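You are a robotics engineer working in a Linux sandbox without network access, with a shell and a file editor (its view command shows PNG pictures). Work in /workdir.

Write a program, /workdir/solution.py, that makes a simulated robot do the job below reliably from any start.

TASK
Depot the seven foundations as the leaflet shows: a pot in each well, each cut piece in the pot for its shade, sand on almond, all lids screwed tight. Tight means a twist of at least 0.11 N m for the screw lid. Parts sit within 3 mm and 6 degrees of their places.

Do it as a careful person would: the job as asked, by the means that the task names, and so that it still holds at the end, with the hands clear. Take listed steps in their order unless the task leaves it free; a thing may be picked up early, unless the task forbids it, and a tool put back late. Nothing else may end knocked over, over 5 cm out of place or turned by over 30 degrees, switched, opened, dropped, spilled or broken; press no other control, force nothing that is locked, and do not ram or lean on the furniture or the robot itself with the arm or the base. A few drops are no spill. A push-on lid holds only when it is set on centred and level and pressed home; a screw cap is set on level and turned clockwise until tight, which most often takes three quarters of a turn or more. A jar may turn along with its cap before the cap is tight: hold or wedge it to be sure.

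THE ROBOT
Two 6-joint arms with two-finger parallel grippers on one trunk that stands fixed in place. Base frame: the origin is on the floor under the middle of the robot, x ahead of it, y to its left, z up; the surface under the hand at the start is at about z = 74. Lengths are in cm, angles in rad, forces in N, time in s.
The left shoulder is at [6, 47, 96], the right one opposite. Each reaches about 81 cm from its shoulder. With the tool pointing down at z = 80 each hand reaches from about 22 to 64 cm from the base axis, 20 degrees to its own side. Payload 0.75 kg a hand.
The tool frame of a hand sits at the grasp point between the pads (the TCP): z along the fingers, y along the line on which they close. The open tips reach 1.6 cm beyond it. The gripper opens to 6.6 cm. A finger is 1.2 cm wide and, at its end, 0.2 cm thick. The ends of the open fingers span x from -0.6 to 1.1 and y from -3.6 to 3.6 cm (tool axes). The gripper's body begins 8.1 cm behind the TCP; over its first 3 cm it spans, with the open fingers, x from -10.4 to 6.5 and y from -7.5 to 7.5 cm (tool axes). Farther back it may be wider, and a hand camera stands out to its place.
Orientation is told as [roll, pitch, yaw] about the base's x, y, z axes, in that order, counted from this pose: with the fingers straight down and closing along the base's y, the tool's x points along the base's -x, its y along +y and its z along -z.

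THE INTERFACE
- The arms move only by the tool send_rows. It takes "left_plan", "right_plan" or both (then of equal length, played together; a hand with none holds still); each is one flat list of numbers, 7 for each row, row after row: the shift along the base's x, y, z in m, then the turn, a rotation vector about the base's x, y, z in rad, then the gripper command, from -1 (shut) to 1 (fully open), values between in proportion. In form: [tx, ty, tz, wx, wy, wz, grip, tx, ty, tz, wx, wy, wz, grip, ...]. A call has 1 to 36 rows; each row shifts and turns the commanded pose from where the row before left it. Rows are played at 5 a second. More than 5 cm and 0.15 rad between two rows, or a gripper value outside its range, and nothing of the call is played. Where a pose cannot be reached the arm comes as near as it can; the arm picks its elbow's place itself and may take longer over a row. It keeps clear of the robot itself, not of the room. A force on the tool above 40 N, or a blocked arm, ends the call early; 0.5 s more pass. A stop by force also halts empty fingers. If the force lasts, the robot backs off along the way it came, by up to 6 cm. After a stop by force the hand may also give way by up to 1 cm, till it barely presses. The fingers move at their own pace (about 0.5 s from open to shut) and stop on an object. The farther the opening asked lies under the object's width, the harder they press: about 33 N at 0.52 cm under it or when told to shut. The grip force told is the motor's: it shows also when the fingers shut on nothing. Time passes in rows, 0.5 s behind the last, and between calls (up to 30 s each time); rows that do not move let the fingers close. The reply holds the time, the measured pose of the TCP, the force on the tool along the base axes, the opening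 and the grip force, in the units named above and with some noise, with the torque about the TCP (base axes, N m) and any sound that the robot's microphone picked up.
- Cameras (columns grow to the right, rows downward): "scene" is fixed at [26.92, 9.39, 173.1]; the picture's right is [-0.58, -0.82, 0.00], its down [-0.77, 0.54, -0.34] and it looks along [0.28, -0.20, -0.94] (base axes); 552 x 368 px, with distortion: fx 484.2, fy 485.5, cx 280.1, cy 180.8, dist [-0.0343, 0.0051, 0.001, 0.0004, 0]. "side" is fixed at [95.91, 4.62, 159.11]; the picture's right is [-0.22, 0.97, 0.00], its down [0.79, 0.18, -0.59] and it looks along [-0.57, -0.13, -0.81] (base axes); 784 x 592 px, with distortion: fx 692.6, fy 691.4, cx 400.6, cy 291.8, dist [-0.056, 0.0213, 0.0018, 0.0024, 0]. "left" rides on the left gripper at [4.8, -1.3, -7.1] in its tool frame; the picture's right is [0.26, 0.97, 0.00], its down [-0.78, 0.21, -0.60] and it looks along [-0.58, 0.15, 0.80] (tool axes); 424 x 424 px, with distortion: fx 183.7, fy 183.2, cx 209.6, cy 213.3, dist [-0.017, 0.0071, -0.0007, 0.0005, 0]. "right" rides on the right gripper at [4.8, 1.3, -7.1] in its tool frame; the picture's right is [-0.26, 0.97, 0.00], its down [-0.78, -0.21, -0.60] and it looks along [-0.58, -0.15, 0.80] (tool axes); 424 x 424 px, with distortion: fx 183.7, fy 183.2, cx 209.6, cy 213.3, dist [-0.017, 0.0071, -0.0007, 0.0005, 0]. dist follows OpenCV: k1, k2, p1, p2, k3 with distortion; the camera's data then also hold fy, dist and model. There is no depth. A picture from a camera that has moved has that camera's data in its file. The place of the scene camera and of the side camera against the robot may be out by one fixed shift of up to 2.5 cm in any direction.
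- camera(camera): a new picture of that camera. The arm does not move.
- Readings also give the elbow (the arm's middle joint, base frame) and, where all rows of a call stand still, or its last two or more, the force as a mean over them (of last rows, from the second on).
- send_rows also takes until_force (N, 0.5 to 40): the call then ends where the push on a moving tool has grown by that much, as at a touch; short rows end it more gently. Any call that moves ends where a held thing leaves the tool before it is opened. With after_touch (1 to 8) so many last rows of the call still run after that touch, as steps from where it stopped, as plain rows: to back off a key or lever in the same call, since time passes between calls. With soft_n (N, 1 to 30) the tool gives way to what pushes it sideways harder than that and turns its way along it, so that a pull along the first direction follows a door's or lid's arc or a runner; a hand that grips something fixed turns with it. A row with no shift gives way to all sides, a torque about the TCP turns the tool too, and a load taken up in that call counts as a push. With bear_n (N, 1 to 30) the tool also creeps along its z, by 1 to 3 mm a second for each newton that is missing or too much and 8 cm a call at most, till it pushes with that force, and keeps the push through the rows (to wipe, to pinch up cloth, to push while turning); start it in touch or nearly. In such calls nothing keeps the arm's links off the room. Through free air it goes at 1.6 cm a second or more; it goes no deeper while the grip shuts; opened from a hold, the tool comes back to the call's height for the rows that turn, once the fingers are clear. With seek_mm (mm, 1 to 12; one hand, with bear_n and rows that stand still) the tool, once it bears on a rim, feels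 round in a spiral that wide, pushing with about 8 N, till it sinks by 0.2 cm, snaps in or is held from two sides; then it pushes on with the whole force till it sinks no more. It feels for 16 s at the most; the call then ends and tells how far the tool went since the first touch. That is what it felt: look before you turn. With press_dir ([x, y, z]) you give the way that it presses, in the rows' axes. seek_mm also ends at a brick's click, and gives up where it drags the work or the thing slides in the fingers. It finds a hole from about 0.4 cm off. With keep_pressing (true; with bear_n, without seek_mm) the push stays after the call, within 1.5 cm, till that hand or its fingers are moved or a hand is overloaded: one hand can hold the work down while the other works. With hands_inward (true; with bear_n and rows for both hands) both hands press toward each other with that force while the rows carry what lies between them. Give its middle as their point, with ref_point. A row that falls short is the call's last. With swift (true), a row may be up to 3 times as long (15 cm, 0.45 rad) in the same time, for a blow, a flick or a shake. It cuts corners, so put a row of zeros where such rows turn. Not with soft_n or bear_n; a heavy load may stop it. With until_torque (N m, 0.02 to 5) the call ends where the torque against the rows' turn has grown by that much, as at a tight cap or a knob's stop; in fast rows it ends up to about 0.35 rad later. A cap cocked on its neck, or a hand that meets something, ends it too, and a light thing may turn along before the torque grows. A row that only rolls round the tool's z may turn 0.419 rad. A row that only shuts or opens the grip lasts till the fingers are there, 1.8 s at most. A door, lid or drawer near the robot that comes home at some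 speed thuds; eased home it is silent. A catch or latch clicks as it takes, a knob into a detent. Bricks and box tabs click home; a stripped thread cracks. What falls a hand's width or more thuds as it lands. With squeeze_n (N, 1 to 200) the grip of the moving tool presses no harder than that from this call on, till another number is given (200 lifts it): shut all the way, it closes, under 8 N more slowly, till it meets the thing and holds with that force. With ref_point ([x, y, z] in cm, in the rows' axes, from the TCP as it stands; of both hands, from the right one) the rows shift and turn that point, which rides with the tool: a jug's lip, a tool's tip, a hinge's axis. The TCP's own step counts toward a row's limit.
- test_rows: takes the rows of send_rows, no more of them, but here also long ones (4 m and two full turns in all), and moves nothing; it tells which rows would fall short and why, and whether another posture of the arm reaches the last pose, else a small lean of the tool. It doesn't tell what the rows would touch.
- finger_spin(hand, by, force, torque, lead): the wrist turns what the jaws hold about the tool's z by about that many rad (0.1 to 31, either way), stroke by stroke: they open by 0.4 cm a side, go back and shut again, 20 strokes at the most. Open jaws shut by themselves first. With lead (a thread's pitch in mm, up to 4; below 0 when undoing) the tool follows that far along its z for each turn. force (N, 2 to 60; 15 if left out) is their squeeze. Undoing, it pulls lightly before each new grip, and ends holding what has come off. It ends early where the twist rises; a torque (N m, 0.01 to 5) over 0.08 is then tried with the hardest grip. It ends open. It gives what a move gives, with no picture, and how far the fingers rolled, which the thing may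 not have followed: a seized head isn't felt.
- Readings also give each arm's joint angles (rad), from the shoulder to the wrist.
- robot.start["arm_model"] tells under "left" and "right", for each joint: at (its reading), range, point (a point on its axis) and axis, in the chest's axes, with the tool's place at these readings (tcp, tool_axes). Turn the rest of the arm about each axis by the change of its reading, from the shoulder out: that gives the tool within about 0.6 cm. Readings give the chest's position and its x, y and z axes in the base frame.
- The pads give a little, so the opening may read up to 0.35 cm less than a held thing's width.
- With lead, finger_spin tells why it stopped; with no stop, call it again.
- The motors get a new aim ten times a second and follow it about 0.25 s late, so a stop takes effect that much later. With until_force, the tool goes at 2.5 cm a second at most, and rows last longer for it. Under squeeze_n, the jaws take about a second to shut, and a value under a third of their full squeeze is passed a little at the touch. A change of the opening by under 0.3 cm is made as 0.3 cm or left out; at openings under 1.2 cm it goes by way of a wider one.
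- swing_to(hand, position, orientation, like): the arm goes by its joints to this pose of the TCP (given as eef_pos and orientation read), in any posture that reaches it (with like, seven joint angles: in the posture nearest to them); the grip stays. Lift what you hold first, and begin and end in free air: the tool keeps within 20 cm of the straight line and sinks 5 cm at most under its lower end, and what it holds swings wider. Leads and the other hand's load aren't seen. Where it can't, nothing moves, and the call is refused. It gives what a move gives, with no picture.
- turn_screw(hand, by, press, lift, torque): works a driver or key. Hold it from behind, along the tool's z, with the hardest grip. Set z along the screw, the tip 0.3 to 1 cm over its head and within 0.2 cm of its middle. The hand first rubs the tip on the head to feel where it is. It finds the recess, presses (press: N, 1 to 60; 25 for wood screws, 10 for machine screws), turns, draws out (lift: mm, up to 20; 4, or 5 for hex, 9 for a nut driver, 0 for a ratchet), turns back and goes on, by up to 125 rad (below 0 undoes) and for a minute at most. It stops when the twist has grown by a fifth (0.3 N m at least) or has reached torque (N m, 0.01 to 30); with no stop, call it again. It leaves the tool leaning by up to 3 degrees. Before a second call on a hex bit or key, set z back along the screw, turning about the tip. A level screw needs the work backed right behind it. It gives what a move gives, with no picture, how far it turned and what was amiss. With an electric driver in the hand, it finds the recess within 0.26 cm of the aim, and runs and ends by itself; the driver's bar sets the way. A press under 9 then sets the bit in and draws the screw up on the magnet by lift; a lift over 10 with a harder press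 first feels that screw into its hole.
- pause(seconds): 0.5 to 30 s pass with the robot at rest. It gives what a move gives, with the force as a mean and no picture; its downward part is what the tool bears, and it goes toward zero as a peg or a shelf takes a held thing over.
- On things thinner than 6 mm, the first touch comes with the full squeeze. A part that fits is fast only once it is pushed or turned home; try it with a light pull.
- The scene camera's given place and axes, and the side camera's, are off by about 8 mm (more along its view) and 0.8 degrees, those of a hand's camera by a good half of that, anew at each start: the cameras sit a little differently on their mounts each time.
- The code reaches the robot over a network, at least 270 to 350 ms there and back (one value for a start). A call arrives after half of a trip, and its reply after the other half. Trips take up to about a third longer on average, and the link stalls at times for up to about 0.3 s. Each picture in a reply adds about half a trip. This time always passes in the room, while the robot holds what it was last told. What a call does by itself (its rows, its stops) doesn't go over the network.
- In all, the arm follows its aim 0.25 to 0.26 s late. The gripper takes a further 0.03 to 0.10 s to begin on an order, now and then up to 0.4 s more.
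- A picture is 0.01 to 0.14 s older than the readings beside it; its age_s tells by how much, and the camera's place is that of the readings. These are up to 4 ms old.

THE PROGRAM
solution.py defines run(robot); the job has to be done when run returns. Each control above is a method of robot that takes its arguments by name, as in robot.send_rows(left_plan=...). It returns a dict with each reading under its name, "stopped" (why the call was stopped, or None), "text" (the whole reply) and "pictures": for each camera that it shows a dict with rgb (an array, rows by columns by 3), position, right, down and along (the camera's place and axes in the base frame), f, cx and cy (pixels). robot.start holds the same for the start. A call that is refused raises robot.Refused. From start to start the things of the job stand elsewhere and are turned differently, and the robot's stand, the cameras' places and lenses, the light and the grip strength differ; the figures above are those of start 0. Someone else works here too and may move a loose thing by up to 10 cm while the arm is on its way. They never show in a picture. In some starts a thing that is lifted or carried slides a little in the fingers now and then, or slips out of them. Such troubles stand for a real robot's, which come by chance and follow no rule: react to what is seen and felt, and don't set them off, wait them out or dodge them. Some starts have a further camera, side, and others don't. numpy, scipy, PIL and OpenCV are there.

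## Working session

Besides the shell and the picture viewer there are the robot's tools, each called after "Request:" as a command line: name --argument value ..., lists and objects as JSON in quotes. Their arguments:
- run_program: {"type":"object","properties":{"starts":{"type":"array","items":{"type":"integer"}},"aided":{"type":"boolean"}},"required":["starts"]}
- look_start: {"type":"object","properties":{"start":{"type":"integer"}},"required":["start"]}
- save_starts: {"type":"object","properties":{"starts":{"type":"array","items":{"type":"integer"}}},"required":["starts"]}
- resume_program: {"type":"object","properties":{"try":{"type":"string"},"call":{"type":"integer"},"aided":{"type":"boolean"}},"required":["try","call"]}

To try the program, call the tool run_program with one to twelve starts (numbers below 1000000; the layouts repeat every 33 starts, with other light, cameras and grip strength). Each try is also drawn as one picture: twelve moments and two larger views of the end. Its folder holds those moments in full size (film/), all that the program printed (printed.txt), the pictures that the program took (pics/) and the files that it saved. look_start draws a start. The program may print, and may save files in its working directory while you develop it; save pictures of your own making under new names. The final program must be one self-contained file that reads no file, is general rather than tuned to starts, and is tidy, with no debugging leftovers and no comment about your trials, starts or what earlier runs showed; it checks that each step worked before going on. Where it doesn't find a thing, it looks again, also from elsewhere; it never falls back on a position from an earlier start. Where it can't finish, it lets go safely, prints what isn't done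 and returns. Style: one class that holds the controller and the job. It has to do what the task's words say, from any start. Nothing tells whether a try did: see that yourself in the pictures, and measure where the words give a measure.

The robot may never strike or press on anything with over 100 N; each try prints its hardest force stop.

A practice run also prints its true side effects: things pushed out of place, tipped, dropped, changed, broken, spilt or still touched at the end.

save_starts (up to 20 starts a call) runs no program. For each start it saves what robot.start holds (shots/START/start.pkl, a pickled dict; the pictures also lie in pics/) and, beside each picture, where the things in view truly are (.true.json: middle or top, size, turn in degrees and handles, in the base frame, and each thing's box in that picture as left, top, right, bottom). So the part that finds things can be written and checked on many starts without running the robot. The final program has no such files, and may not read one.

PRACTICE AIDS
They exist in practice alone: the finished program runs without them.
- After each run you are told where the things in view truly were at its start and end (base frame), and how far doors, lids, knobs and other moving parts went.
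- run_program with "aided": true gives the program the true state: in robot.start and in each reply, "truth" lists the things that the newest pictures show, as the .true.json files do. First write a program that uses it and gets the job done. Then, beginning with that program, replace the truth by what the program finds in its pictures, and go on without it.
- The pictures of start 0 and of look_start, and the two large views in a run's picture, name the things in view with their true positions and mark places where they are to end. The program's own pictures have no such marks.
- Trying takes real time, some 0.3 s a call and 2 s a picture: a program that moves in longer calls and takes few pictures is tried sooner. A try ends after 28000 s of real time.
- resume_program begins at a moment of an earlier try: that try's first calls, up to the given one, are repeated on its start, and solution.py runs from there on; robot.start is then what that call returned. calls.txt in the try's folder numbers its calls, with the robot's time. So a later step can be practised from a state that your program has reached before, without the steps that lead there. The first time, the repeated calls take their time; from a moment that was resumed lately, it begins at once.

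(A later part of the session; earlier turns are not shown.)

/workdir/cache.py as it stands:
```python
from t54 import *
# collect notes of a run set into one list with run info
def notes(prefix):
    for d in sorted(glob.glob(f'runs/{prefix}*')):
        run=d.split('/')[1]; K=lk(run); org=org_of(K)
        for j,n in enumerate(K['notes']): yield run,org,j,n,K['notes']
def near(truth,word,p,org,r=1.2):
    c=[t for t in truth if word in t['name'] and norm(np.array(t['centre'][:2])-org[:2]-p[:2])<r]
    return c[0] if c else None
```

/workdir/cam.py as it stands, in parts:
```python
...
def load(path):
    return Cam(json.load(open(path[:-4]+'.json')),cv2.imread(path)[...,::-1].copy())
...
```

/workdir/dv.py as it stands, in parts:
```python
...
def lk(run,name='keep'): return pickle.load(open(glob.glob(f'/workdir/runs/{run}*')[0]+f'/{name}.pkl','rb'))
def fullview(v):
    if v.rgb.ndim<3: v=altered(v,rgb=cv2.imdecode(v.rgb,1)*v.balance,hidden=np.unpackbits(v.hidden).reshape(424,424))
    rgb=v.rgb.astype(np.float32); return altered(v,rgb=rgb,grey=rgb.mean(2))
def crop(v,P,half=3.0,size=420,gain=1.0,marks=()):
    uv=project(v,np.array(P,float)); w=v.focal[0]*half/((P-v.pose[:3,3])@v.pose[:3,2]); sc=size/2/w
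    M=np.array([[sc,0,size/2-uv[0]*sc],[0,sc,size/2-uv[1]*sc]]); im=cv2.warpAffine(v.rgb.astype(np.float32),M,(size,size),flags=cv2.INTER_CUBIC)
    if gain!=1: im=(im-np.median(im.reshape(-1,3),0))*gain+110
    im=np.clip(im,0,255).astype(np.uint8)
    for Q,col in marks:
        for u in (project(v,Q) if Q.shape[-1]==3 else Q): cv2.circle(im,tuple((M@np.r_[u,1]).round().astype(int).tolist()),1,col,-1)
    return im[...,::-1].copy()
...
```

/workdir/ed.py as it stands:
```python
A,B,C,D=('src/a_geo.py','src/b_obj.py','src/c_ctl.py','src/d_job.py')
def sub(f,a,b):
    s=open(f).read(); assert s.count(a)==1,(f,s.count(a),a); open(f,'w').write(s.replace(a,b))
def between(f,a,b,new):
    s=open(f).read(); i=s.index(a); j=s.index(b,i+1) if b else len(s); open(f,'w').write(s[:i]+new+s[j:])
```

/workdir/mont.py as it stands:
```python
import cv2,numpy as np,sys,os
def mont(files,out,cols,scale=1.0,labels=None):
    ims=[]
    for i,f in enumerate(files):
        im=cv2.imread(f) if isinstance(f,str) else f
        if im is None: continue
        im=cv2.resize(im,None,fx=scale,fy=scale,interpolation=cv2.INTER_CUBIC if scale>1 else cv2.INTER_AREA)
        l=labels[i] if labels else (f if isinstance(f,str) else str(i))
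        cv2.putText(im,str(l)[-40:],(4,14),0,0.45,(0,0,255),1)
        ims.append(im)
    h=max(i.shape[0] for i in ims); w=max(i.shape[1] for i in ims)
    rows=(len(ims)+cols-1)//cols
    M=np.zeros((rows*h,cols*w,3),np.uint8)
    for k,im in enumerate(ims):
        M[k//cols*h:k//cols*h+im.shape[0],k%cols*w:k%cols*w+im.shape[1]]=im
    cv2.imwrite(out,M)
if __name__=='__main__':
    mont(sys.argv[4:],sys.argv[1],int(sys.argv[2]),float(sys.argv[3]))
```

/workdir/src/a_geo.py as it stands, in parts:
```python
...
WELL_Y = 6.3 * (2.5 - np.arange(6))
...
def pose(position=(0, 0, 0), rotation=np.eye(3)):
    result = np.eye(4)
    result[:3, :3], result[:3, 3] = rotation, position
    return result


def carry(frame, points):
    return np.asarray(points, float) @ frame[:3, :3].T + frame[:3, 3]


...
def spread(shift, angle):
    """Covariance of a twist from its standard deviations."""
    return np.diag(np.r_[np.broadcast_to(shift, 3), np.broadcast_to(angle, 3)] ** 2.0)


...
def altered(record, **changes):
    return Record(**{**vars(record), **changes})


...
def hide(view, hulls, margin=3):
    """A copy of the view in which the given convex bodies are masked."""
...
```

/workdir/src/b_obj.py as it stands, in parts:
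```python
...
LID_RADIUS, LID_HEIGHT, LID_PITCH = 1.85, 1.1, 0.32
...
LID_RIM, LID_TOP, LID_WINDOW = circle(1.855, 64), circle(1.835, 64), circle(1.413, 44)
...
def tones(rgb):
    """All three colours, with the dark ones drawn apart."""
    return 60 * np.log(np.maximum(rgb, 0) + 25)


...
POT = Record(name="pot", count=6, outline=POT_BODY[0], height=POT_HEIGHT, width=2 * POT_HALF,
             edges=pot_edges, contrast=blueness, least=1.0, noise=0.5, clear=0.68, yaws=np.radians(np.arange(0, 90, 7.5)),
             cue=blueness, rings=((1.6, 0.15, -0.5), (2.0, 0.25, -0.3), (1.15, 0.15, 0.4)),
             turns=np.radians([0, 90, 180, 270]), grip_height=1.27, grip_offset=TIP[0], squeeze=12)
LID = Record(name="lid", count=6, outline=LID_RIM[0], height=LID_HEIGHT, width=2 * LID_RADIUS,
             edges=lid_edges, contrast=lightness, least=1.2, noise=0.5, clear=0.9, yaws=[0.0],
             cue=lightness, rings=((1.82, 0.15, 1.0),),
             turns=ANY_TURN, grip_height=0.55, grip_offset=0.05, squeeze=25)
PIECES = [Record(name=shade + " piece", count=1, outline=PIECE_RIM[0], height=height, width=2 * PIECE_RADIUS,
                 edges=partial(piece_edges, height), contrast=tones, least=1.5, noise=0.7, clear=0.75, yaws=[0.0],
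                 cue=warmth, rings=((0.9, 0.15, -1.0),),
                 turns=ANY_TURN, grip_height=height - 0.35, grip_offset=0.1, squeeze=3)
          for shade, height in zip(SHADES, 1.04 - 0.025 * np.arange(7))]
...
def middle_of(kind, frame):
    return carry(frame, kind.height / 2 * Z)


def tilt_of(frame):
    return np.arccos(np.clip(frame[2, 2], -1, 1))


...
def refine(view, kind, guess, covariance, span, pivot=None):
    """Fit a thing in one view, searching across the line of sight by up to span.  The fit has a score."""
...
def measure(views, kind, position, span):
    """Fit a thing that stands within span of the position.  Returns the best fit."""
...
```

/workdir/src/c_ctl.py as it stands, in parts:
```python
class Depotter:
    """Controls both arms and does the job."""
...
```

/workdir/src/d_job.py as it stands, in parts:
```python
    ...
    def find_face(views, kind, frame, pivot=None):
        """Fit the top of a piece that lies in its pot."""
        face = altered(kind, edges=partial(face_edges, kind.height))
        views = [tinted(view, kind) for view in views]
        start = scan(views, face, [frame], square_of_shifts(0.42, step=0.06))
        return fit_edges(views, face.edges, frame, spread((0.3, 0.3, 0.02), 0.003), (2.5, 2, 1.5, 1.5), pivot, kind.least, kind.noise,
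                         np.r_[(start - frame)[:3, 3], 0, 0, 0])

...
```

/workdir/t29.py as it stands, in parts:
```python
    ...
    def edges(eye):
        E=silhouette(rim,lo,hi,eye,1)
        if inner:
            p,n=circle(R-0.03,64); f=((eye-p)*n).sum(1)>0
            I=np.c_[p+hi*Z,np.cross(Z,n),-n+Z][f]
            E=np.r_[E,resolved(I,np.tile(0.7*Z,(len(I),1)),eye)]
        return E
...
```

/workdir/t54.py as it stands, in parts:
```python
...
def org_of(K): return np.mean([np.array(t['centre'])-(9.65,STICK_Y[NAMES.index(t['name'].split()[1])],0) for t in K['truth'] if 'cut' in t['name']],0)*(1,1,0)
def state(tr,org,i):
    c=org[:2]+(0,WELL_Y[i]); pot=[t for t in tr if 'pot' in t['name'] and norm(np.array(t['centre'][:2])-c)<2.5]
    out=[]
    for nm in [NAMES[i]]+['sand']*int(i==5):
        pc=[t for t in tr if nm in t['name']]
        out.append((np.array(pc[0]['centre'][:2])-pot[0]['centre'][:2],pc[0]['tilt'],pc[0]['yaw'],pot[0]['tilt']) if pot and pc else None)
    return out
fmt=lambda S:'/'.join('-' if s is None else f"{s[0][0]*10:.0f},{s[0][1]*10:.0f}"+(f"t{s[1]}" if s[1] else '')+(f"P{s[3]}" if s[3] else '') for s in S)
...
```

```bash
cd /workdir; python t54.py 029; for s in 104 108 110 113; do echo "## $s"; grep -E "piece [a-z]+ piece|   at |LOST|relay|SHORT|hover|search|STOPPED" runs/029_start$s/out.txt | cut -c1-110 | sed 's/ piece / /; s/  */ /g'; done
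```

```text
## 029_start104
0 l 27 532 hov [1.  0.  0.9] open [-126.1   24.6  -14.4] rest [-127.4   24.5  -28.5] | 0,0 0,0 0,0 0,0
0 l 28 606 hov [ 0.2 -0.  -0.6] open [ 0.4  0.2 -0.9] rest [ 0.6  0.6 -5.8] | 0,0 0,0 1,-1 1,-1
1 r 28 676 hov [-0.1 -0.2 -0.6] open [ 0.1 -1.2 -1.1] rest [ 0.6  0.2 -4.5] | 0,0 0,0 0,0 0,0
2 r 27 816 hov [-0.3 -1.4 -1.6] open [-132.3  -32.5   24. ] rest [-143.6  -18.     3.1] | 1,0 1,0 0,1 0,1
2 r 27 886 hov [-0.2 -0.2 -0.7] open [ 0.  -0.6 -1.2] rest [-0.3  0.1 -4.6] | 0,0 0,0 0,0 0,0
3 r 28 1003 hov [-0.7 -0.  -0.4] open [-170.8  -92.2  -14.7] rest [-172.   -92.   -28.6] | 0,0 0,-1 0,-1 0,-1
3 r 28 1084 hov [ 0.2 -0.2 -0.5] open [-1.   0.3  0.4] rest [-0.1 -0.7 -4.7] | 0,-1 0,-1 0,0 0,0
4 r 28 1183 hov [-0.2  0.3 -0.9] open [-0.2 -0.1 -0.9] rest [-0.5  0.3 -4.3] | 0,0 0,0 0,0 0,0
5 r 28 1242 hov [-0.1  0.  -0.6] open [-0.   0.2 -0.6] rest [-0.5  1.1 -5.3] | 0,1/-1,2 0,1/-1,2 0,1/-1,2 0,1/-1,2
## 029_start108
1 l 28 426 hov [ 0.2 -0.  -0.2] open [-98.4  77.7 -13.1] rest [-97.7  76.7 -29.3] | 1,-1 1,-1 1,-1 1,-1
1 l 28 492 hov [ 0.2 -0.1 -0.6] open [ 0.3 -0.2 -0.5] rest [-0.4 -0.  -5.8] | 0,-1 0,-1 0,-1 0,-1
2 r 27 583 hov [-0.1 -0.1 -0.6] open [ 1.1  0.2 -0.3] rest [-0.2 -0.2 -4.9] | 1,0 1,0 1,0 1,0
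3 r 28 666 hov [ 0.2  0.1 -0.6] open [-0.  -0.5 -0.7] rest [-0.3  0.  -5.6] | 0,0 0,0 0,0 0,0
4 r 28 784 hov [-0.5  0.4  1. ] open [-170.6  -45.   -14.1] rest [-171.   -43.7  -28.6] | 0,0 0,0 0,0 0,0
4 r 27 861 hov [ 0.1  0.1 -0.6] open [ 0.7  0.5 -0.7] rest [-0.8 -0.1 -5.4] | 0,0 0,0 0,0 0,0
5 r 28 934 hov [ 0.2  0.  -0.5] open [ 0.3 -0.  -0.5] rest [-0.4 -0.3 -5.4] | 0,0/-1,1 0,0/-1,1 0,0/-1,1 0,0/-1,1
## 029_start110
0 l 27 437 hov [ 0.1 -0.  -1. ] open [-0.   0.4 -1.4] rest [-0.  -0.5 -5.4] | 0,1 0,1 -2,1 -2,1
1 r 37 537 hov [ 0.1  0.2 -0.6] open [-0.7  0.2 -0.3] rest [-0.2  0.2 -4.3] | 0,-2 0,-2 0,-2 0,-2
2 r 28 735 hov [ 0.  -0.  -0.8] open [ 0.1 -0.3 -1.5] rest [ 0.1  0.1 -4.4] | 2,2t1P1 2,2t1P1 2,3 2,3
3 r 28 843 hov [-0.   0.1 -0.9] open [-0.1 -0.3 -1.1] rest [-0.3 -0.3 -4.3] | -1,0 -1,0 -1,-1 -1,-1
4 r 28 927 hov [ 0.1  0.  -1.3] open [-0.3 -0.3 -1.4] rest [-0.4 -0.7 -4.9] | 0,0 0,0 2,0 2,-1
5 r 28 994 hov [-0.2 -0.1 -0.6] open [ 0.2 -0.4 -0.1] rest [-0.3 -0.2 -4.6] | 0,-1/-1,-2 0,-1/-1,-2 0,-1/-1,-2 0,-1/-1,-2
## 029_start113
0 l 28 463 hov [ 0.   0.2 -0.8] open [ 1.   1.  -1.1] rest [ 0.3 -0.4 -6. ] | 1,-1 1,-1 1,-1 1,-1
1 l 28 555 hov [-0.3 -0.2 -0.6] open [-0.6  0.2 -1. ] rest [-0.3  0.1 -5. ] | 0,0 0,0 1,0 1,0
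2 r 28 687 hov [ 0.  -0.2 -1.1] open [ 0.1  1.2 -0.2] rest [-0.7 -0.7 -5.1] | 1,0 1,0 1,0 1,0
3 r 28 792 hov [-0.2 -0.2 -0.6] open [ 0.2 -0.3 -0.5] rest [-0.5 -0.3 -5.1] | 0,0 0,0 0,0 0,0
4 r 27 870 hov [-0.1 -0.  -0.8] open [ 0.  -0.2 -1. ] rest [-0.   0.3 -5.1] | 0,0 0,0 -1,0 -1,0
5 r 28 942 hov [-0.1  0.1 -0.6] open [-0.3  1.1 -0.2] rest [-1.1 -0.6 -5.1] | 0,0/-2,0 0,0/-2,0 0,1/-1,1 0,1/-1,1
## 104
search lid right
relay [-12.3 13.5 74.8] None
 SHORT [ 0.01 -0.02 -0. 0.01 -0. ] [ 0. 1. -1. -1. 1. 1.] call 81
relay [-12.3 13.5 74.8] None
relay [-12.3 13.5 74.8] 39.0
 SHORT [-0.01 0.03 -0.02] [ 0. -1. -1. 0. 1. 0.] call 207
 at [ 0.01 -0.01 -0.24 -0.01 0.01 0.02] tries 19 call 240
 cocoa piece 0.96 [ 0.03 -0. 0. ] pot 0.71 [ 0.02 -0.02 -0.01]
 at [ 0.03 -0.02 -0.35 0. 0.01 -0.02] tries 6 call 267
 chestnut piece 0.77 [ 0.04 0.02 -0. ] pot 0.68 [ 0.04 -0.01 0.02]
 at [ 0.03 0.03 -0.21 0.01 0. -0. ] tries 2 call 292
 amber piece 0.89 [ 0.03 -0.02 -0. ] pot 0.59 [0.05 0.04 0.02]
 at [-0.03 0.01 -0.13 0. 0. -0. ] tries 15 call 330
 toffee piece 0.89 [ 0.08 -0.06 -0. ] pot 0.66 [ 0.03 -0. 0.01]
 at [-0.01 0.01 -0.38 -0. 0. -0. ] tries 3 call 352
 honey piece 0.76 [-0.04 -0.08 0. ] pot 0.7 [0.03 0.05 0.01]
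 at [ 0.02 -0.02 -0.34 0. 0. -0. ] tries 3 call 377
 almond piece 0.72 [-0.05 0.02 -0. ] pot 0.72 [ 0.04 0.01 -0. ]
 at [ 0.01 0.03 -0.21 -0. 0. 0. ] tries 3 call 402
 sand piece 0.93 [-0.1 0.13 -0. ] pot 0.55 [ 0.04 0.02 -0. ]
relay [-8.7 7.5 74.8] -28.0
LOST lid [-16.33 -2.94 79.17] call 412
search lid right
 SHORT [ 0.05 -0.02 -0.06 -0.46 0.09 -5.88] [-1. 1. -1. 1. -1. -1.] call 427
LOST lid [-15.95 -1.97 78.06] call 427
search lid left
relay [-8.7 7.5 74.8] -28.0
LOST lid [-16.34 -3.23 78.93] call 439
search lid right
 hover [ 0.09 0.05 0.09 -0.01 0. 0.01] tries 70 call 531
 hover [ 0.02 0.01 -0.06 0.01 0. -0.01] tries 52 call 605
 hover [-0.02 -0. -0.06 -0. 0. 0. ] tries 17 call 675
 SHORT [ 0.02 -0.02 -0. 0.01 0.01] [ 0. 1. -1. -1. 1. 1.] call 685
 hover [-0.12 -0.07 -0.16 -0.02 0. 0.01] tries 73 call 815
 SHORT [-0.04 -0.08 -0. 0.03 0.09 -0.06] [ 1. 1. 1. 1. -1. -1.] call 818
LOST lid [-12.08 12.02 79.23] call 827
search lid right
LOST lid [-11.74 11.51 79.17] call 840
search lid right
 hover [-0.02 0.01 -0.07 -0. 0. -0. ] tries 23 call 885
 hover [-0.01 0.07 -0.04 0.01 0.01 -0. ] tries 71 call 1002
LOST lid [-12.79 11.37 79.43] call 1012
search lid right
LOST lid [-12.72 10.94 79.15] call 1025
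search lid right
 hover [-0.02 -0.02 -0.05 -0.01 -0. 0.02] tries 37 call 1083
 hover [ 0.02 -0.03 -0.09 -0. 0. -0. ] tries 59 call 1182
 hover [ 0. -0.01 -0.06 0. -0. 0. ] tries 19 call 1241
## 108
LOST pot [-11.27 8.54 81.8 ] call 38
search pot right
relay [-12.3 9. 74.8] None
relay [-12.3 9. 74.8] None
 at [ 0.02 -0.03 -0.24 -0.01 0. 0.01] tries 11 call 208
 chestnut piece 0.77 [ 0.01 -0.07 0. ] pot 0.63 [ 0.05 -0. -0.01]
 at [ 0.03 0.01 -0.03 0. 0. 0. ] tries 7 call 237
 SHORT [-0. 0. -0. 0.02 0.01 -0.02] [-1. 1. -1. 1. -1. -1.] call 244
 amber piece 0.81 [ 0.12 -0.09 0. ] pot 0.59 [0.05 0. 0.05]
 at [ 0.03 0.01 -0.08 0.01 0.01 -0.01] tries 4 call 260
 toffee piece 0.77 [-0.07 0.02 0. ] pot 0.57 [0.06 0.03 0.01]
 at [ 0.03 0.03 -0.31 0. -0. 0. ] tries 3 call 284
 honey piece 0.82 [-0.01 -0.05 0. ] pot 0.61 [ 0.04 0.04 -0. ]
 at [-0.03 -0.03 -0.22 -0. 0. 0. ] tries 4 call 309
 almond piece 0.82 [-0.05 0.02 -0. ] pot 0.57 [-0.02 0.01 -0.01]
 at [ 0.04 -0.02 -0.16 0. 0. 0. ] tries 4 call 334
 sand piece 0.89 [-0.1 0.06 -0. ] pot 0.55 [-0.01 0.01 -0.02]
 hover [ 0.01 0.01 -0.02 0. -0. -0. ] tries 70 call 425
 hover [ 0.01 0.02 -0.06 0.01 -0.01 -0.01] tries 45 call 491
 hover [-0.02 0. -0.06 -0.01 0. 0. ] tries 33 call 582
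 hover [ 0.02 -0.02 -0.06 -0. 0. 0.01] tries 32 call 665
 SHORT [-0. 0. 0. 0.02 -0.01 -0.02] [-1. 1. 1. 1. -1. -1.] call 711
 hover [ 0.01 0.06 0.1 -0.01 0. 0.01] tries 71 call 783
 hover [ 0.01 -0. -0.06 -0.01 0. 0.01] tries 58 call 860
 hover [ 0.01 0.01 -0.05 0. 0. -0. ] tries 32 call 933
## 110
relay [-12.3 9. 74.8] 39.0
 SHORT [-0.02 0. 0.02] [ 0. 0. 0. -1. -1. 1.] call 128
 SHORT [-0. -0.01 0.02 -0.02 -0.01] [ 1. 1. 1. 0. -1. -1.] call 176
 at [ 0.02 0.01 -0.32 -0. -0.01 0. ] tries 22 call 199
 cocoa piece 0.86 [-0.03 0.07 -0.01] pot 0.66 [ 0.05 -0.03 -0.03]
 at [-0.03 -0.02 -0.28 -0. -0. -0.01] tries 2 call 222
 chestnut piece 0.87 [ 0.02 -0.23 -0. ] pot 0.66 [ 0.01 0.01 -0.02]
 at [-0.01 -0.03 -0.23 -0.01 -0.01 0.02] tries 6 call 255
 amber piece 0.81 [-0.05 -0.02 0. ] pot 0.63 [ 0.06 -0.01 0.03]
 at [ 0.02 -0.01 -0.29 0.01 0. -0.01] tries 2 call 276
 toffee piece 0.89 [ 0.03 -0.09 0. ] pot 0.65 [ 0.05 0. -0.01]
 at [ 0.02 -0.04 -0.15 -0. -0. -0. ] tries 4 call 303
 honey piece 0.91 [ 0.04 -0.02 0. ] pot 0.76 [ 0.03 -0. -0.02]
 at [ 0.02 0.02 -0.24 -0. 0. -0. ] tries 4 call 330
 almond piece 0.75 [ 0.05 -0.03 0. ] pot 0.79 [0.04 0.02 0.01]
 at [-0.01 0. -0.07 -0. 0. 0. ] tries 6 call 356
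 sand piece 0.91 [-0.15 -0.16 0.01] pot 0.72 [ 0.06 0.03 -0.01]
relay [-10.5 0. 74.8] -28.0
LOST lid [-17.33 -0.09 79.03] call 366
search lid right
relay [-10.5 0. 74.8] -28.0
 hover [ 0.01 0.01 -0.1 0. 0.01 -0.01] tries 33 call 436
LOST lid [ -5.52 -23.22 78.89] call 474
search lid right
LOST lid [ -4.09 -23.1 78.72] call 486
search lid right
 hover [ 0.02 -0.01 -0.06 -0.01 0. 0. ] tries 29 call 536
 SHORT [ 0. -0.01 0.02 -0. -0.02 0. ] [-1. 1. -1. 1. 1. -1.] call 560
 SHORT [-0.02 0.01 0. -0.01] [ 0. -1. 1. 1. -1. 0.] call 572
LOST None [-0.02 9.47 79.03] call 616
LOST None [-0.2 9.53 78.56] call 627
LOST None [-0.17 9.46 78.82] call 636
LOST None [-0.05 9.29 79.24] call 648
LOST None [-0.14 9.46 79.02] call 659
 hover [ 0. -0. -0.08 -0. 0. -0.01] tries 62 call 734
 SHORT [-0. -0.01 0.02 0. -0.01 -0. ] [-1. 1. -1. 1. 1. -1.] call 762
LOST None [ 0.42 3.13 80.5 ] call 766
 SHORT [ 0.02 -0.02 0. 0.01 0. ] [ 0. 1. -1. 1. 1. 1.] call 803
 hover [ 0. 0.01 -0.09 -0.01 -0.01 0.01] tries 28 call 842
 hover [ 0.01 0. -0.13 -0. 0.01 0. ] tries 42 call 926
 hover [-0.01 -0.02 -0.06 -0. 0.01 -0. ] tries 20 call 993
## 113
 SHORT [ 0. 0. -0.02 -0. 0.02] [-1. 1. 0. -1. -1. 1.] call 50
relay [-12.3 10.5 74.8] None
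LOST pot [-18.39 26.67 80.62] call 61
search pot left
relay [-12.3 10.5 74.8] None
relay [-12.3 10.5 74.8] 48.00000000000001
 at [-0.02 0.03 -0.31 -0. -0. -0. ] tries 13 call 222
 cocoa piece 0.89 [ 0.14 -0.11 -0.01] pot 0.75 [-0.03 0.01 -0.04]
 at [ 0.04 -0.02 -0.42 -0. 0.01 0.01] tries 5 call 248
 chestnut piece 0.86 [ 0.04 -0. 0. ] pot 0.66 [ 0.04 -0.03 0. ]
 at [ 0.04 0.01 -0.36 -0.01 -0.01 0.01] tries 5 call 279
 amber piece 0.77 [ 0.05 -0.06 0. ] pot 0.56 [0.04 0. 0.01]
 at [ 0.02 0.01 -0.66 0.01 0. -0.01] tries 4 call 304
 toffee piece 0.8 [ 0.05 -0.05 -0. ] pot 0.56 [ 0.03 -0. 0.02]
 at [-0. 0.01 -0.18 0.01 -0. 0.01] tries 16 call 340
 honey piece 0.72 [-0.03 -0.03 -0. ] pot 0.54 [ 0.02 -0.01 0.01]
 at [ 0.04 0.01 -0.09 -0. -0. 0. ] tries 9 call 374
 almond piece 0.62 [ 0.04 -0.28 0. ] pot 0.51 [ 0.06 0.03 -0.01]
 at [ 0.02 -0. -0.38 -0. -0. -0. ] tries 5 call 401
 sand piece 0.83 [-0.12 -0.02 -0. ] pot 0.6 [ 0.04 0.03 -0. ]
 hover [-0.01 0.01 -0.08 -0.01 0.01 0.01] tries 37 call 462
 hover [-0.02 -0.03 -0.06 -0. 0.01 -0. ] tries 46 call 554
 SHORT [-0.02 -0.01 0. 0.01] [ 0. -1. -1. -1. 1. 0.] call 575
 hover [-0. -0.02 -0.11 0. -0. -0.01] tries 70 call 686
 hover [-0.03 -0. -0.06 -0. 0. 0.01] tries 44 call 791
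 SHORT [-0. 0. -0.03 -0.01 0.03] [ 1. 1. 0. -1. -1. 1.] call 834
 hover [-0.01 0. -0.08 -0. 0.02 -0.03] tries 34 call 869
 hover [-0.01 -0. -0.06 -0. 0.01 -0. ] tries 28 call 941
```

```bash
cd /workdir
for s in 104 110; do grep -B3 "LOST lid" runs/029_start$s/out.txt | grep -E "pick|sight|grip|LOST" | cut -c1-100; done; sed -n '/call 536/,/call 660/p' runs/029_start110/out.txt | grep -v "^      [0-9]" | cut -c1-140; grep -E "found pot|pick pot" runs/029_start108/out.txt
cat > t74.py <<'E'
from dv import *
ims=[]
for a in sys.argv[1:]:
    run,l,n=a.split(':'); K=lk(run)
    c=min((x for x in K['notes'] if x[0]==l),key=lambda x:abs(x[4]-int(n))); v=fullview(c[1]); T=c[3]; k={x.name:x for x in (POT,LID,*PIECES)}[c[2]]
    E=k.edges(carry(inv(T),v.pose[:3,3]))
    im=crop(v,T[:3,3]+0.5*Z,3.4,300,gain=float(os.environ.get('G',1)) if (os:=__import__('os')) else 1,marks=[(carry(T,E[::3,:3]),(0,255,0))]); cv2.putText(im,f'{run[-3:]} {l} {c[4]}',(4,14),0,.5,(0,255,255),1); ims.append(im)
cv2.imwrite('v/a.png',np.vstack([np.hstack((ims+[0*ims[0]]*3)[i:i+4]) for i in range(0,len(ims),4)]))
E
G=2 python t74.py 029_start104:sight:{412,427,439,827,840,1012} 029_start110:sight:{366,474,486} 029_start110:rest:{540,560,766}
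```

```text
pick lid right 0 [-15.3  -2.8  74.9] call 410
   sight 0.8 [-0.27 -0.33 -0.18] 87
LOST lid  [-16.33  -2.94  79.17] call 412
pick lid left -28 [-15.4  -2.9  74.7] call 422
   sight 1.61 [0.14 0.   0.02] 31
LOST lid  [-15.95  -1.97  78.06] call 427
pick lid right 0 [-15.2  -3.   74.7] call 436
   sight 0.84 [-0.04  0.04  0.07] 57
LOST lid  [-16.34  -3.23  78.93] call 439
pick lid right -28 [-11.3  12.4  74.8] call 823
   sight 0.78 [ 0.16 -0.43 -0.03] 68
LOST lid  [-12.08  12.02  79.23] call 827
pick lid right -28 [-11.3  12.5  74.8] call 838
   sight 0.83 [ 0.1  -0.47  0.03] 60
LOST lid  [-11.74  11.51  79.17] call 840
pick lid right -28 [-12.3  11.9  74.8] call 1010
   sight 0.81 [ 0.18 -0.33 -0.02] 64
LOST lid  [-12.79  11.37  79.43] call 1012
pick lid right -28 [-12.3  12.   74.8] call 1023
   sight 0.9 [ 0.14 -0.46  0.03] 60
LOST lid  [-12.72  10.94  79.15] call 1025
pick lid right 0 [-16.8   0.1  74.4] call 364
   sight 0.8 [-0.12  0.11 -0.43] 109
LOST lid  [-17.33  -0.09  79.03] call 366
pick lid right -37 [ -4.8 -22.4  74.9] call 471
   sight 0.71 [ 0.29 -0.56 -0.1 ] 51
LOST lid  [ -5.52 -23.22  78.89] call 474
pick lid right -37 [ -4.7 -22.5  74.8] call 484
   sight 0.65 [ 0.44 -0.2  -0.  ] 61
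LOST lid  [ -4.09 -23.1   78.72] call 486
   hover [ 0.02 -0.01 -0.06 -0.01  0.    0.  ] tries 29 call 536
   let go [ 0.01  0.08  0.03  0.   -0.   -0.  ] 4.41 0.1
   rest 1.71 [ 0.03  0.01 -0.43  0.02 -0.03]
== checkpoint lid9 541
   strokes left 6 0.9 call 541
      SHORT [ 0.   -0.01  0.02 -0.   -0.02  0.  ] [-1.  1. -1.  1.  1. -1.] call 560
      SHORT [-0.02  0.01  0.   -0.01] [ 0. -1.  1.  1. -1.  0.] call 572
LOST None  [-0.02  9.47 79.03] call 616
   strokes left 9 1.05 call 618
LOST None  [-0.2   9.53 78.56] call 627
   strokes left 9 1.05 call 629
LOST None  [-0.17  9.46 78.82] call 636
   strokes left 9 1.05 call 638
LOST None  [-0.05  9.29 79.24] call 648
   strokes left 9 1.05 call 650
LOST None  [-0.14  9.46 79.02] call 659
pick lid right -28 [ 10.6 -23.7  74.8] call 661
   sight 0.97 [ 0.37  0.11 -0.04] 45
   grip 3.63 22.9 [-0.11  0.   -0.07]
   hold 1.55 [-0.01 -0.01 -0.   -0.   -0.   -0.  ] 164 [ 0.09  0.04 -0.05]
   hold 1.43 [-0.02 -0.01 -0.   -0.   -0.    0.  ] 145 [-0.    0.01 -0.03]
   under 1.0 30 [-0.02 -0.06]
   hold 1.39 [-0.03 -0.01 -0.   -0.   -0.    0.  ] 127 [0.04 0.01 0.02]
   under 1.0 30 [0.11 0.1 ]
   hold 1.41 [-0.03 -0.   -0.   -0.   -0.    0.  ] 127 [ 0.01 -0.01 -0.01]
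   under 1.0 31 [0.3  0.27]
   hover [ 0.   -0.   -0.08 -0.    0.   -0.01] tries 62 call 734
   let go [-0.01 -0.03 -0.07 -0.    0.    0.  ] 4.41 0.1
   rest 1.75 [ 0.01  0.   -0.44  0.01 -0.02]
== checkpoint lid3 739
   strokes right 15 0.9 call 739
      SHORT [-0.   -0.01  0.02  0.   -0.01 -0.  ] [-1.  1. -1.  1.  1. -1.] call 762
LOST None  [ 0.42  3.13 80.5 ] call 766
   strokes right 15 0.9 call 768
   screwed 1.51 0.03 0.24877067809233178 call 799
pick lid right -28 [  1.7 -24.3  74.8] call 799
   sight 1.23 [ 0.35  0.04 -0.01] 37
      SHORT [ 0.02 -0.02  0.    0.01  0.  ] [ 0.  1. -1.  1.  1.  1.] call 803
   grip 3.63 22.4 [ 0.03 -0.14 -0.12]
   hold 1.67 [-0.02 -0.   -0.    0.   -0.   -0.  ] 159 [ 0.04  0.07 -0.02]
   hold 1.58 [-0.01 -0.   -0.   -0.   -0.   -0.  ] 142 [ 0.   -0.03 -0.01]
   under 0.97 30 [-0.04 -0.02]
   hold 1.55 [-0.    0.01 -0.   -0.   -0.    0.  ] 129 [ 0.02  0.01 -0.01]
   under 0.94 29 [-0.15  0.  ]
   hover [ 0.    0.01 -0.09 -0.01 -0.01  0.01] tries 28 call 842
   let go [-0.03 -0.02 -0.02 -0.    0.   -0.  ] 4.41 0.0
   rest 1.8 [-0.04  0.   -0.43  0.02 -0.01]
== checkpoint lid-3 847
   strokes right 0 1.8 call 847
   screwed 1.5 0.07 0.3920209170288205 call 874
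pick lid right -28 [-14.  -27.3  74.8] call 874
   sight 1.18 [-0.01 -0.04 -0.01] 19
   grip 3.71 21.9 [-0.1  -0.04  0.07]
   hold 0.93 [ 0.04 -0.01 -0.    0.    0.    0.  ] 117 [0.03 0.08 0.01]
   hold 0.96 [ 0.09 -0.03 -0.   -0.    0.    0.  ] 98 [-0.02  0.01  0.05]
   under 1.0 30 [0.02 0.01]
   hold 0.92 [ 0.16 -0.    0.   -0.   -0.    0.  ] 87 [0.01 0.04 0.02]
   under 0.93 28 [ 0.06 -0.08]
   hold 1.01 [ 0.1   0.02 -0.   -0.   -0.    0.  ] 87 [ 0.02  0.02 -0.02]
   under 0.97 30 [ 0.01 -0.  ]
   hold 0.88 [ 0.19  0.05  0.   -0.    0.    0.  ] 84 [-0.    0.01 -0.01]
   under 0.93 28 [ 0.01 -0.01]
   hover [ 0.01  0.   -0.13 -0.    0.01  0.  ] tries 42 call 926
   let go [-0.02 -0.04 -0.01 -0.    0.   -0.  ] 4.37 0.1
   rest 1.7 [-0.01 -0.08 -0.49 -0.01 -0.  ]
== checkpoint lid-9 931
   strokes right 0 1.8 call 931
   screwed 1.62 0.04 0.25913239890521533 call 962
pick lid right -28 [ 10.7 -33.4  73.9] call 962
   sight 1.57 [-0.04 -0.08  0.05] 22
   grip 3.59 22.1 [-0.13  0.01  0.15]
   hold 1.65 [-0.   -0.01  0.    0.    0.    0.  ] 89 [0.05 0.07 0.03]
   hold 1.7 [ 0.01 -0.02 -0.    0.   -0.   -0.  ] 73 [-0.02 -0.    0.01]
   under 0.9 26 [ 0.02 -0.  ]
   hold 1.67 [ 0.01 -0.02 -0.   -0.   -0.    0.  ] 64 [-0.    0.03  0.  ]
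   under 0.9 26 [ 0.03 -0.  ]
   hover [-0.01 -0.02 -0.06 -0.    0.01 -0.  ] tries 20 call 993
   let go [ 0.05  0.    0.05  0.   -0.    0.  ] 4.41 0.1
   rest 1.69 [-0.01 -0.03 -0.46 -0.01  0.  ]
== checkpoint lid-16 998
   strokes right 0 1.8 call 998
   screwed 1.56 0.01 0.4808987011015613 call 1025
[(True, 1, True, True), (True, 1, True, False), (True, 1, True, True), (True, 1, True, True), (True, 1, True, True), (True, 2, True, True)]
found pot [-10.8   8.5  74.8] 0 1.61 0.82
found pot [-0.9 26.8 74.9] 0 1.42 0.71
found pot [19.3 25.2 74. ] 0 1.11 0.71
found pot [-16.4  21.   74.7] 14 1.13 0.65
found pot [ 3.9 38.  74.1] 0 1.01 0.68
found pot [-15.4  32.8  74. ] 0 0.61 0.65
pick pot right 0 [-10.8   8.5  74.8] call 35
found pot [-9.3 14.3 74.9] 0 1.49 0.85
pick pot right 18 [-9.3 14.3 74.9] call 49
pick pot left 0 [-16.4  21.   74.7] call 73
pick pot right 0 [-12.3   9.   74.8] call 86
pick pot left 0 [-0.9 26.8 74.9] call 104
pick pot right 0 [-12.3   8.9  74.8] call 119
pick pot left 24 [-15.4  32.8  74. ] call 140
pick pot left 9 [ 3.9 38.  74.1] call 162
```

View /workdir/v/a.png

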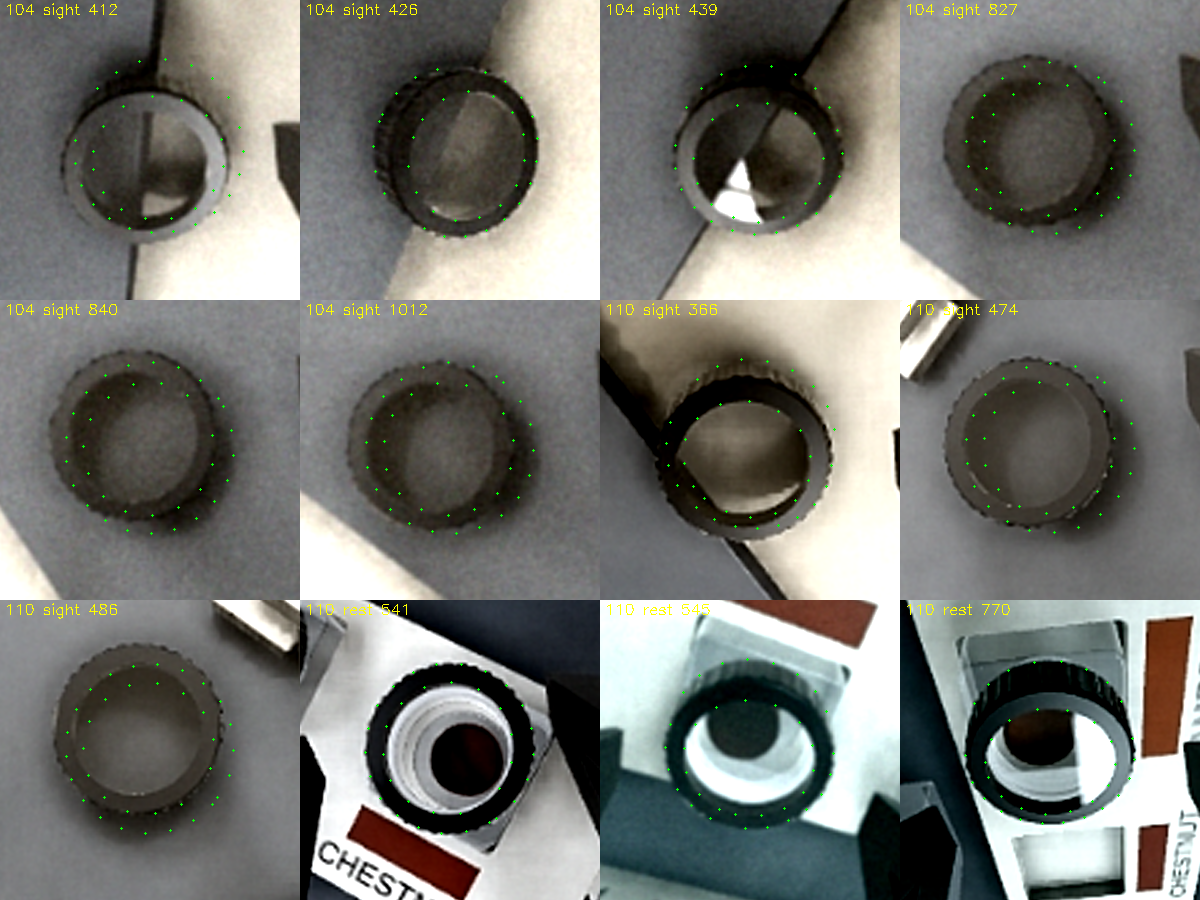

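```bash
cd /workdir; cat > t77.py <<'E'
from cache import *
import os
if not os.path.exists('lidsights.pkl') or len(sys.argv)>1:
    S=[]
    for pre in ('026','028','029'):
        for run,org,j,n,N in notes(pre):
            if n[0]=='sight' and n[2]=='lid':
                t=near(n[1].truth,'lid',n[3][:3,3],org,1.5)
                if t and t['tilt']<40 and np.mean(t['foot_top_z'])<75.6: S.append((run[:3]+run[-4:],n[4],n[1],np.array(t['centre'])-org,t['tilt']))
    pickle.dump(S,open('lidsights.pkl','wb'))
S=pickle.load(open('lidsights.pkl','rb'))
def test(name,kind,verbose=False):
    rng=np.random.default_rng(0); R=[]
    for run,n,v,p,tilt in S:
        v=fullview(v); f=measure([v],kind,p+np.r_[rng.normal(0,.2,2),0],0.8); e=middle_of(kind,f.pose)-p
        g=measure([v],kind,p+np.r_[2.5,2.5,0]*rng.choice([-1,1],3),0.8)
        R.append((run[:3]!='026',norm(e[:2]),f.score,abs(np.degrees(tilt_of(f.pose))-tilt),g.score))
        if verbose and (R[-1][1]>.2 or R[-1][3]>5): print(run,n,e,tilt,np.degrees(tilt_of(f.pose)).round(),round(f.score,2))
    R=np.array(R)
    for k in (0,1):
        r=R[R[:,0]==k]; print(name,'nadir' if k else 'oblique',len(r),'err med/90/max',np.percentile(r[:,1],[50,90,100]),'bad',(r[:,1]>.2).sum(),'score min/10/50',np.percentile(r[:,2],[0,10,50]),'tiltbad',(r[:,3]>5).sum(),'empty max',np.percentile(r[:,4],[90,100]))
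if __name__=='__main__':
    test('now',LID)
    test('tones',altered(LID,contrast=tones,least=1.5))
    test('tones.8',altered(LID,contrast=tones,least=0.8))
    def chroma(rgb):
        t=tones(rgb); m=t.mean(-1,keepdims=True); return 0.7*m+2.0*(t-m)
    test('chroma',altered(LID,contrast=chroma,least=1.2),True)
E
python t77.py
```

```text
now oblique 37 err med/90/max [0.07 0.11 0.13] bad 0 score min/10/50 [0.98 1.17 1.38] tiltbad 0 empty max [0.47 0.56]
now nadir 20 err med/90/max [0.07 0.48 0.53] bad 5 score min/10/50 [0.69 0.77 1.16] tiltbad 0 empty max [0.39 0.41]
tones oblique 37 err med/90/max [0.07 0.11 0.13] bad 0 score min/10/50 [1.05 1.14 1.31] tiltbad 0 empty max [0.3  0.32]
tones nadir 20 err med/90/max [0.06 0.13 0.15] bad 0 score min/10/50 [1.07 1.11 1.25] tiltbad 0 empty max [0.28 0.33]
tones.8 oblique 37 err med/90/max [0.07 0.11 0.14] bad 0 score min/10/50 [1.23 1.3  1.47] tiltbad 0 empty max [0.42 0.6 ]
tones.8 nadir 20 err med/90/max [0.06 0.13 0.15] bad 0 score min/10/50 [1.23 1.27 1.37] tiltbad 0 empty max [0.4  0.48]
chroma oblique 37 err med/90/max [0.07 0.12 0.13] bad 0 score min/10/50 [1.08 1.13 1.3 ] tiltbad 0 empty max [0.32 0.37]
chroma nadir 20 err med/90/max [0.06 0.13 0.15] bad 0 score min/10/50 [1.02 1.08 1.25] tiltbad 0 empty max [0.28 0.29]
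```

```bash
cd /workdir; sed -n '/checkpoint lid9/,/call 629/p' runs/029_start110/out.txt | cut -c1-130; python - <<'E'
from cache import *
K=lk('029_start110'); L=lk('029_start110','log')
for i in range(541,628):
    n,kw,o=L[i]
    if n=='send_rows' and 'squeeze_n' in kw or n=='camera': 
        print(i,n,o.get('left_gripper_width'),o.get('left_grip_force'),o.get('left_eef_pos'),[(t['name'][:9],t['centre'],t['yaw'],t['tilt']) for t in o.get('truth',[]) if abs(t['centre'][1]-4)<2.5 and t['centre'][0]<55] if n=='camera' else '')
E
```

```text
== checkpoint lid9 541
   strokes left 6 0.9 call 541
      0.90:0.00 [-0.15, -0.21, 0.01] [-0.05  0.05 -0.01  0.  ] [ 5. -6. -3.] 3.59
      1.80:0.04 [-0.08, -0.15, -0.02] [-0.05 -0.01 -0.04  0.01] [-11.  10.   2.] 3.59
      2.70:0.01 [-0.08, -0.15, 0.02] [-0.04  0.03 -0.01  0.01] [-0.  1. -2.] 3.63
      3.60:0.04 [0.17, 0.19, 0.02] [ 0.02  0.   -0.03  0.  ] [-3.  2.  5.] 3.63
      SHORT [ 0.   -0.01  0.02 -0.   -0.02  0.  ] [-1.  1. -1.  1.  1. -1.] call 560
      4.50:0.01 [0.18, 0.15, 0.01] [0.02 0.11 0.49 0.  ] [ 11. -12.  -4.] 3.59
      5.30:0.04 [0.0, 0.03, -0.04] [ 0.19 -0.03  0.87  0.  ] [-6.  8.  1.] 3.59
      5.40:0.06 [-0.11, -0.17, 0.08] [ 0.32 -0.21  0.94  0.  ] [-12.  11.   1.] 3.59
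      SHORT [-0.02  0.01  0.   -0.01] [ 0. -1.  1.  1. -1.  0.] call 572
      5.55:0.06 [0.14, 0.12, 0.07] [ 0.33 -0.25  0.37  0.01] [ 10. -12.   3.] 3.59
      5.70:0.01 [-0.12, -0.09, 0.0] [ 0.52 -0.09  0.37  0.  ] [-3.  3. -1.] 3.59
      5.85:0.04 [0.09, 0.14, 0.04] [ 0.71 -0.07  0.4   0.01] [ 10. -13.   2.] 3.59
      6.00:0.03 [-0.16, -0.16, 0.02] [ 0.88 -0.05  0.4   0.01] [ 4. -4.  0.] 3.59
      6.15:0.02 [0.06, 0.02, -0.01] [1.05 0.05 0.39 0.  ] [ 7. -8.  1.] 3.59
      6.30:0.01 [-0.15, -0.24, 0.0] [1.11 0.16 0.37 0.  ] [-7.  6.  8.] 3.59
      6.45:0.02 [-0.1, -0.18, -0.01] [1.18 0.09 0.37 0.  ] [-8.  6.  7.] 3.59
      6.60:0.04 [0.09, -0.06, 0.05] [ 1.29 -0.05  0.37  0.  ] [-5.  4.  6.] 3.59
      6.75:0.03 [-0.12, -0.19, 0.05] [ 1.38 -0.12  0.38  0.  ] [-10.   9.   6.] 3.59
      6.90:0.04 [-0.1, -0.14, 0.05] [ 1.55 -0.24  0.38  0.01] [-10.   8.   6.] 3.59
      7.05:0.00 [0.14, -0.03, 0.01] [ 1.75 -0.35  0.39  0.  ] [-5.  5.  7.] 3.59
      7.20:0.03 [0.24, 0.2, 0.01] [ 1.92 -0.54  0.38  0.01] [ 6. -5. 10.] 3.59
      7.35:0.05 [-0.13, -0.17, -0.06] [ 0.18  0.07 -0.08  0.  ] [ 2. -2. -2.] 3.51
      7.50:0.05 [0.24, 0.09, 0.07] [ 0.19  0.1  -0.04  0.01] [ 10. -12.  -0.] 3.51
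      7.65:0.04 [0.26, 0.09, 0.07] [ 0.28  0.16 -0.02  0.01] [  9. -10.   1.] 3.51
      7.80:0.02 [0.03, 0.0, -0.02] [0.5  0.3  0.13 0.  ] [ 4. -4. -1.] 3.51
      7.95:0.00 [0.28, 0.1, 0.02] [0.72 0.31 0.08 0.01] [ 10. -11.   1.] 3.51
      8.10:0.02 [0.11, 0.16, 0.02] [0.8  0.33 0.05 0.01] [0. 0. 8.] 3.51
      8.25:0.00 [-0.03, -0.14, 0.01] [0.99 0.34 0.07 0.  ] [-12.  11.   5.] 3.51
      8.40:0.01 [-0.07, -0.16, 0.0] [1.19 0.3  0.09 0.01] [-11.  10.   4.] 3.51
      8.55:0.01 [-0.04, -0.15, 0.01] [1.35 0.24 0.09 0.01] [-11.  11.   5.] 3.51
      8.70:0.00 [-0.06, -0.18, 0.02] [1.46 0.21 0.07 0.01] [-10.  11.   5.] 3.51
      8.85:0.03 [0.05, -0.04, -0.02] [1.64 0.12 0.09 0.01] [-5.  4.  5.] 3.51
      9.00:0.01 [-0.12, -0.19, 0.01] [1.76 0.06 0.1  0.  ] [-11.  10.   3.] 3.51
LOST None  [-0.02  9.47 79.03] call 616
   strokes left 9 1.05 call 618
LOST None  [-0.2   9.53 78.56] call 627
   strokes left 9 1.05 call 629
544 camera None None None [('square po', [48.0, 3.9, 76.4], 180.0, 0), ('cut chest', [48.0, 3.7, 76.2], -91.0, 0), ('screw lid', [48.0, 3.9, 77.8], 50.0, 0)]
547 send_rows 3.59 22.3 [47.83, 3.66, 79.1] 
554 send_rows 3.63 21.9 [47.81, 3.58, 79.0] 
563 send_rows 3.59 21.8 [47.77, 3.68, 79.0] 
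576 send_rows 3.59 22.5 [47.95, 3.39, 79.22] 
596 send_rows 3.51 22.3 [47.88, 3.55, 78.85] 
615 send_rows 0.0 26.1 [47.89, 3.65, 78.77] 
619 camera None None None [('square po', [53.2, 1.9, 76.6], 0.0, 88), ('cut chest', [53.0, 2.0, 76.2], 93.0, 87), ('screw lid', [54.3, 1.9, 76.7], -89.0, 88)]
623 send_rows 0.0 0.0 [47.76, 3.72, 78.23] 
```

```bash
cd /workdir
python - <<'E'
from ed import *
sub(B,'edges=lid_edges, contrast=lightness, least=1.2, noise=0.5, clear=0.9,','edges=lid_edges, contrast=tones, least=1.5, noise=0.5, clear=0.8,')
E
cat > t78.py <<'E'
from cache import *
# piece offset from its pot/lid (mm) by vision at each stage
LIN=altered(LID,contrast=lambda x:x)
def main(pre):
  out=[]
  for d in sorted(glob.glob(f'runs/{pre}*')):
    run=d.split('/')[1]; K=lk(run); org=org_of(K); N=K['notes']; W={}
    for j,(l,v,k,T,n) in enumerate(N):
        if T is None or abs(T[0,3])>0.6: continue
        i=np.abs(WELL_Y-T[1,3]).argmin()
        if l=='examine': W[i]=dict(kind=[p for p in PIECES if p.name==k][0],pose=T,seq=[(T-v.extra)[:2,3]],tr=[])
        if i in W and l in('rest',) or (l=='open' and k=='lid' and i in W):
            w=W[i]; v=fullview(v); g=pose((0,WELL_Y[i],77.25 if len(w['seq'])<4 else 76.95))
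            f=refine(v,LID,g,spread((0.1,0.1,0.1),0.004),0.3)
            if f.score<0.8: continue
            win=hide(altered(v,hidden=0*v.hidden),[carry(f.pose,LID_WINDOW[0]*0.9+LID_HEIGHT*Z)],0)
            seat=pose((*f.pose[:2,3],w['pose'][2,3]+f.pose[2,3]-g[2,3]))
            p=Depotter.find_face([altered(v,hidden=1-win.hidden)],w['kind'],seat)
            w['seq'].append(p.twist[:2] if p.matched>9 else np.full(2,np.nan)); w['tr'].append(fmt(state(v.truth,org,i)))
    for i,w in sorted(W.items()):
        print(run[-3:],i,' '.join(f'{a*10:4.1f},{b*10:4.1f} |' for a,b in w['seq']),*w['tr'][1::2]); out.append(w['seq'])
main(sys.argv[1])
E
python t78.py 029
```

```text
104 0  0.3,-0.0 |  0.6,-1.8 |  0.8,-1.6 |  0.7,-1.8 | -0.9,-1.4 | 1,-1 -1,-1
104 1  0.4, 0.2 |  0.0, 0.5 |  0.0, 0.5 |  4.2, 3.2 | -0.3, 0.4 | 0,0 0,0
104 2  0.3,-0.2 |  0.1,-0.1 |  0.1, 0.0 |  0.4,-0.0 |  0.3, 0.2 | 0,0 1,0
104 3  0.8,-0.6 |  0.7, 0.5 |  0.8, 0.5 |  0.8, 0.3 |  2.2, 0.3 | 0,0 2,1
104 4 -0.4,-0.8 | -0.4,-0.5 | -0.5,-0.6 | -0.2,-0.7 | -0.9,-1.4 | 0,0 -1,-1
104 5 -1.0, 1.3 | -0.4, 2.4 | -0.1, 2.5 | -0.6, 2.4 |  0.4, 2.8 | 0,1/-1,2 0,2/0,3
108 1  0.1,-0.7 |  0.2,-0.6 |  0.3,-0.7 | -0.2,-0.9 | -0.3,-0.9 | 0,-1 0,0
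108 2  1.2,-0.9 |  1.1,-0.7 |  1.2,-1.1 |  4.0, 4.0 |  0.5,-1.0 | 1,0 1,-1
108 3 -0.7, 0.2 | -0.9, 0.3 | -1.0, 0.2 | -0.6, 0.4 | -0.9, 0.6 | 0,0 -1,1
108 4 -0.1,-0.5 | -0.1,-0.5 | -0.1,-0.9 | -0.0,-1.0 | -0.2,-0.7 | 0,0 0,0
108 5 -1.0, 0.6 | -1.1, 0.3 | -1.7, 0.3 | -0.2, 1.2 |  0.7, 2.4 | 0,0/-1,1 -1,1/-1,1
110 0 -0.3, 0.7 | -1.4, 0.2 | -1.2, 0.6 | -1.2, 0.2 | -1.2, 0.4 | -2,1 -1,1
110 1  0.2,-2.3 |  0.3,-2.3 |  0.3,-2.3 |  0.2,-2.3 | 0,-2
110 2 -0.5,-0.2 |  2.7, 2.4 |  2.7, 2.4 |  2.6, 2.0 |  2.4, 0.8 |  2.4, 1.8 | 2,3 3,2
110 3  0.3,-0.9 | -0.6,-0.8 | -0.7,-0.7 | -0.4,-0.9 | -0.4,-0.4 | -1,-1 0,0
110 4  0.4,-0.2 |  1.7,-0.3 |  1.7,-0.3 |  1.9,-0.5 |  1.5,-0.6 | 2,-1 2,0
110 5 -1.5,-1.6 | -1.4,-1.6 | -1.4,-1.7 | -2.3,-0.8 |  1.4,-0.8 | 0,-1/-1,-2 0,0/-1,-1
113 0  1.4,-1.1 |  1.3,-1.1 |  1.3,-1.1 |  1.4,-1.4 |  0.8,-0.9 | 1,-1 1,-1
113 1  0.4,-0.0 |  0.9,-0.4 |  0.9,-0.4 |  0.6,-0.4 |  0.8, 1.7 | 1,0 1,2
113 2  0.5,-0.6 |  0.9, 0.6 |  1.2, 0.7 |  4.4, 3.6 |  1.1, 0.9 | 1,0 2,1
113 3  0.5,-0.5 |  0.8,-0.4 |  0.9,-0.5 |  1.0,-0.5 |  0.5,-0.3 | 0,0 1,0
113 4 -0.3,-0.3 | -0.9,-0.1 | -0.6, 0.0 | -0.6,-0.0 | -1.1,-0.2 | -1,0 -2,-1
113 5 -1.2,-0.2 | -1.8, 1.5 | -1.9, 0.1 | -1.0, 1.2 |  0.5, 1.9 | 0,1/-1,1 1,1/0,1
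```

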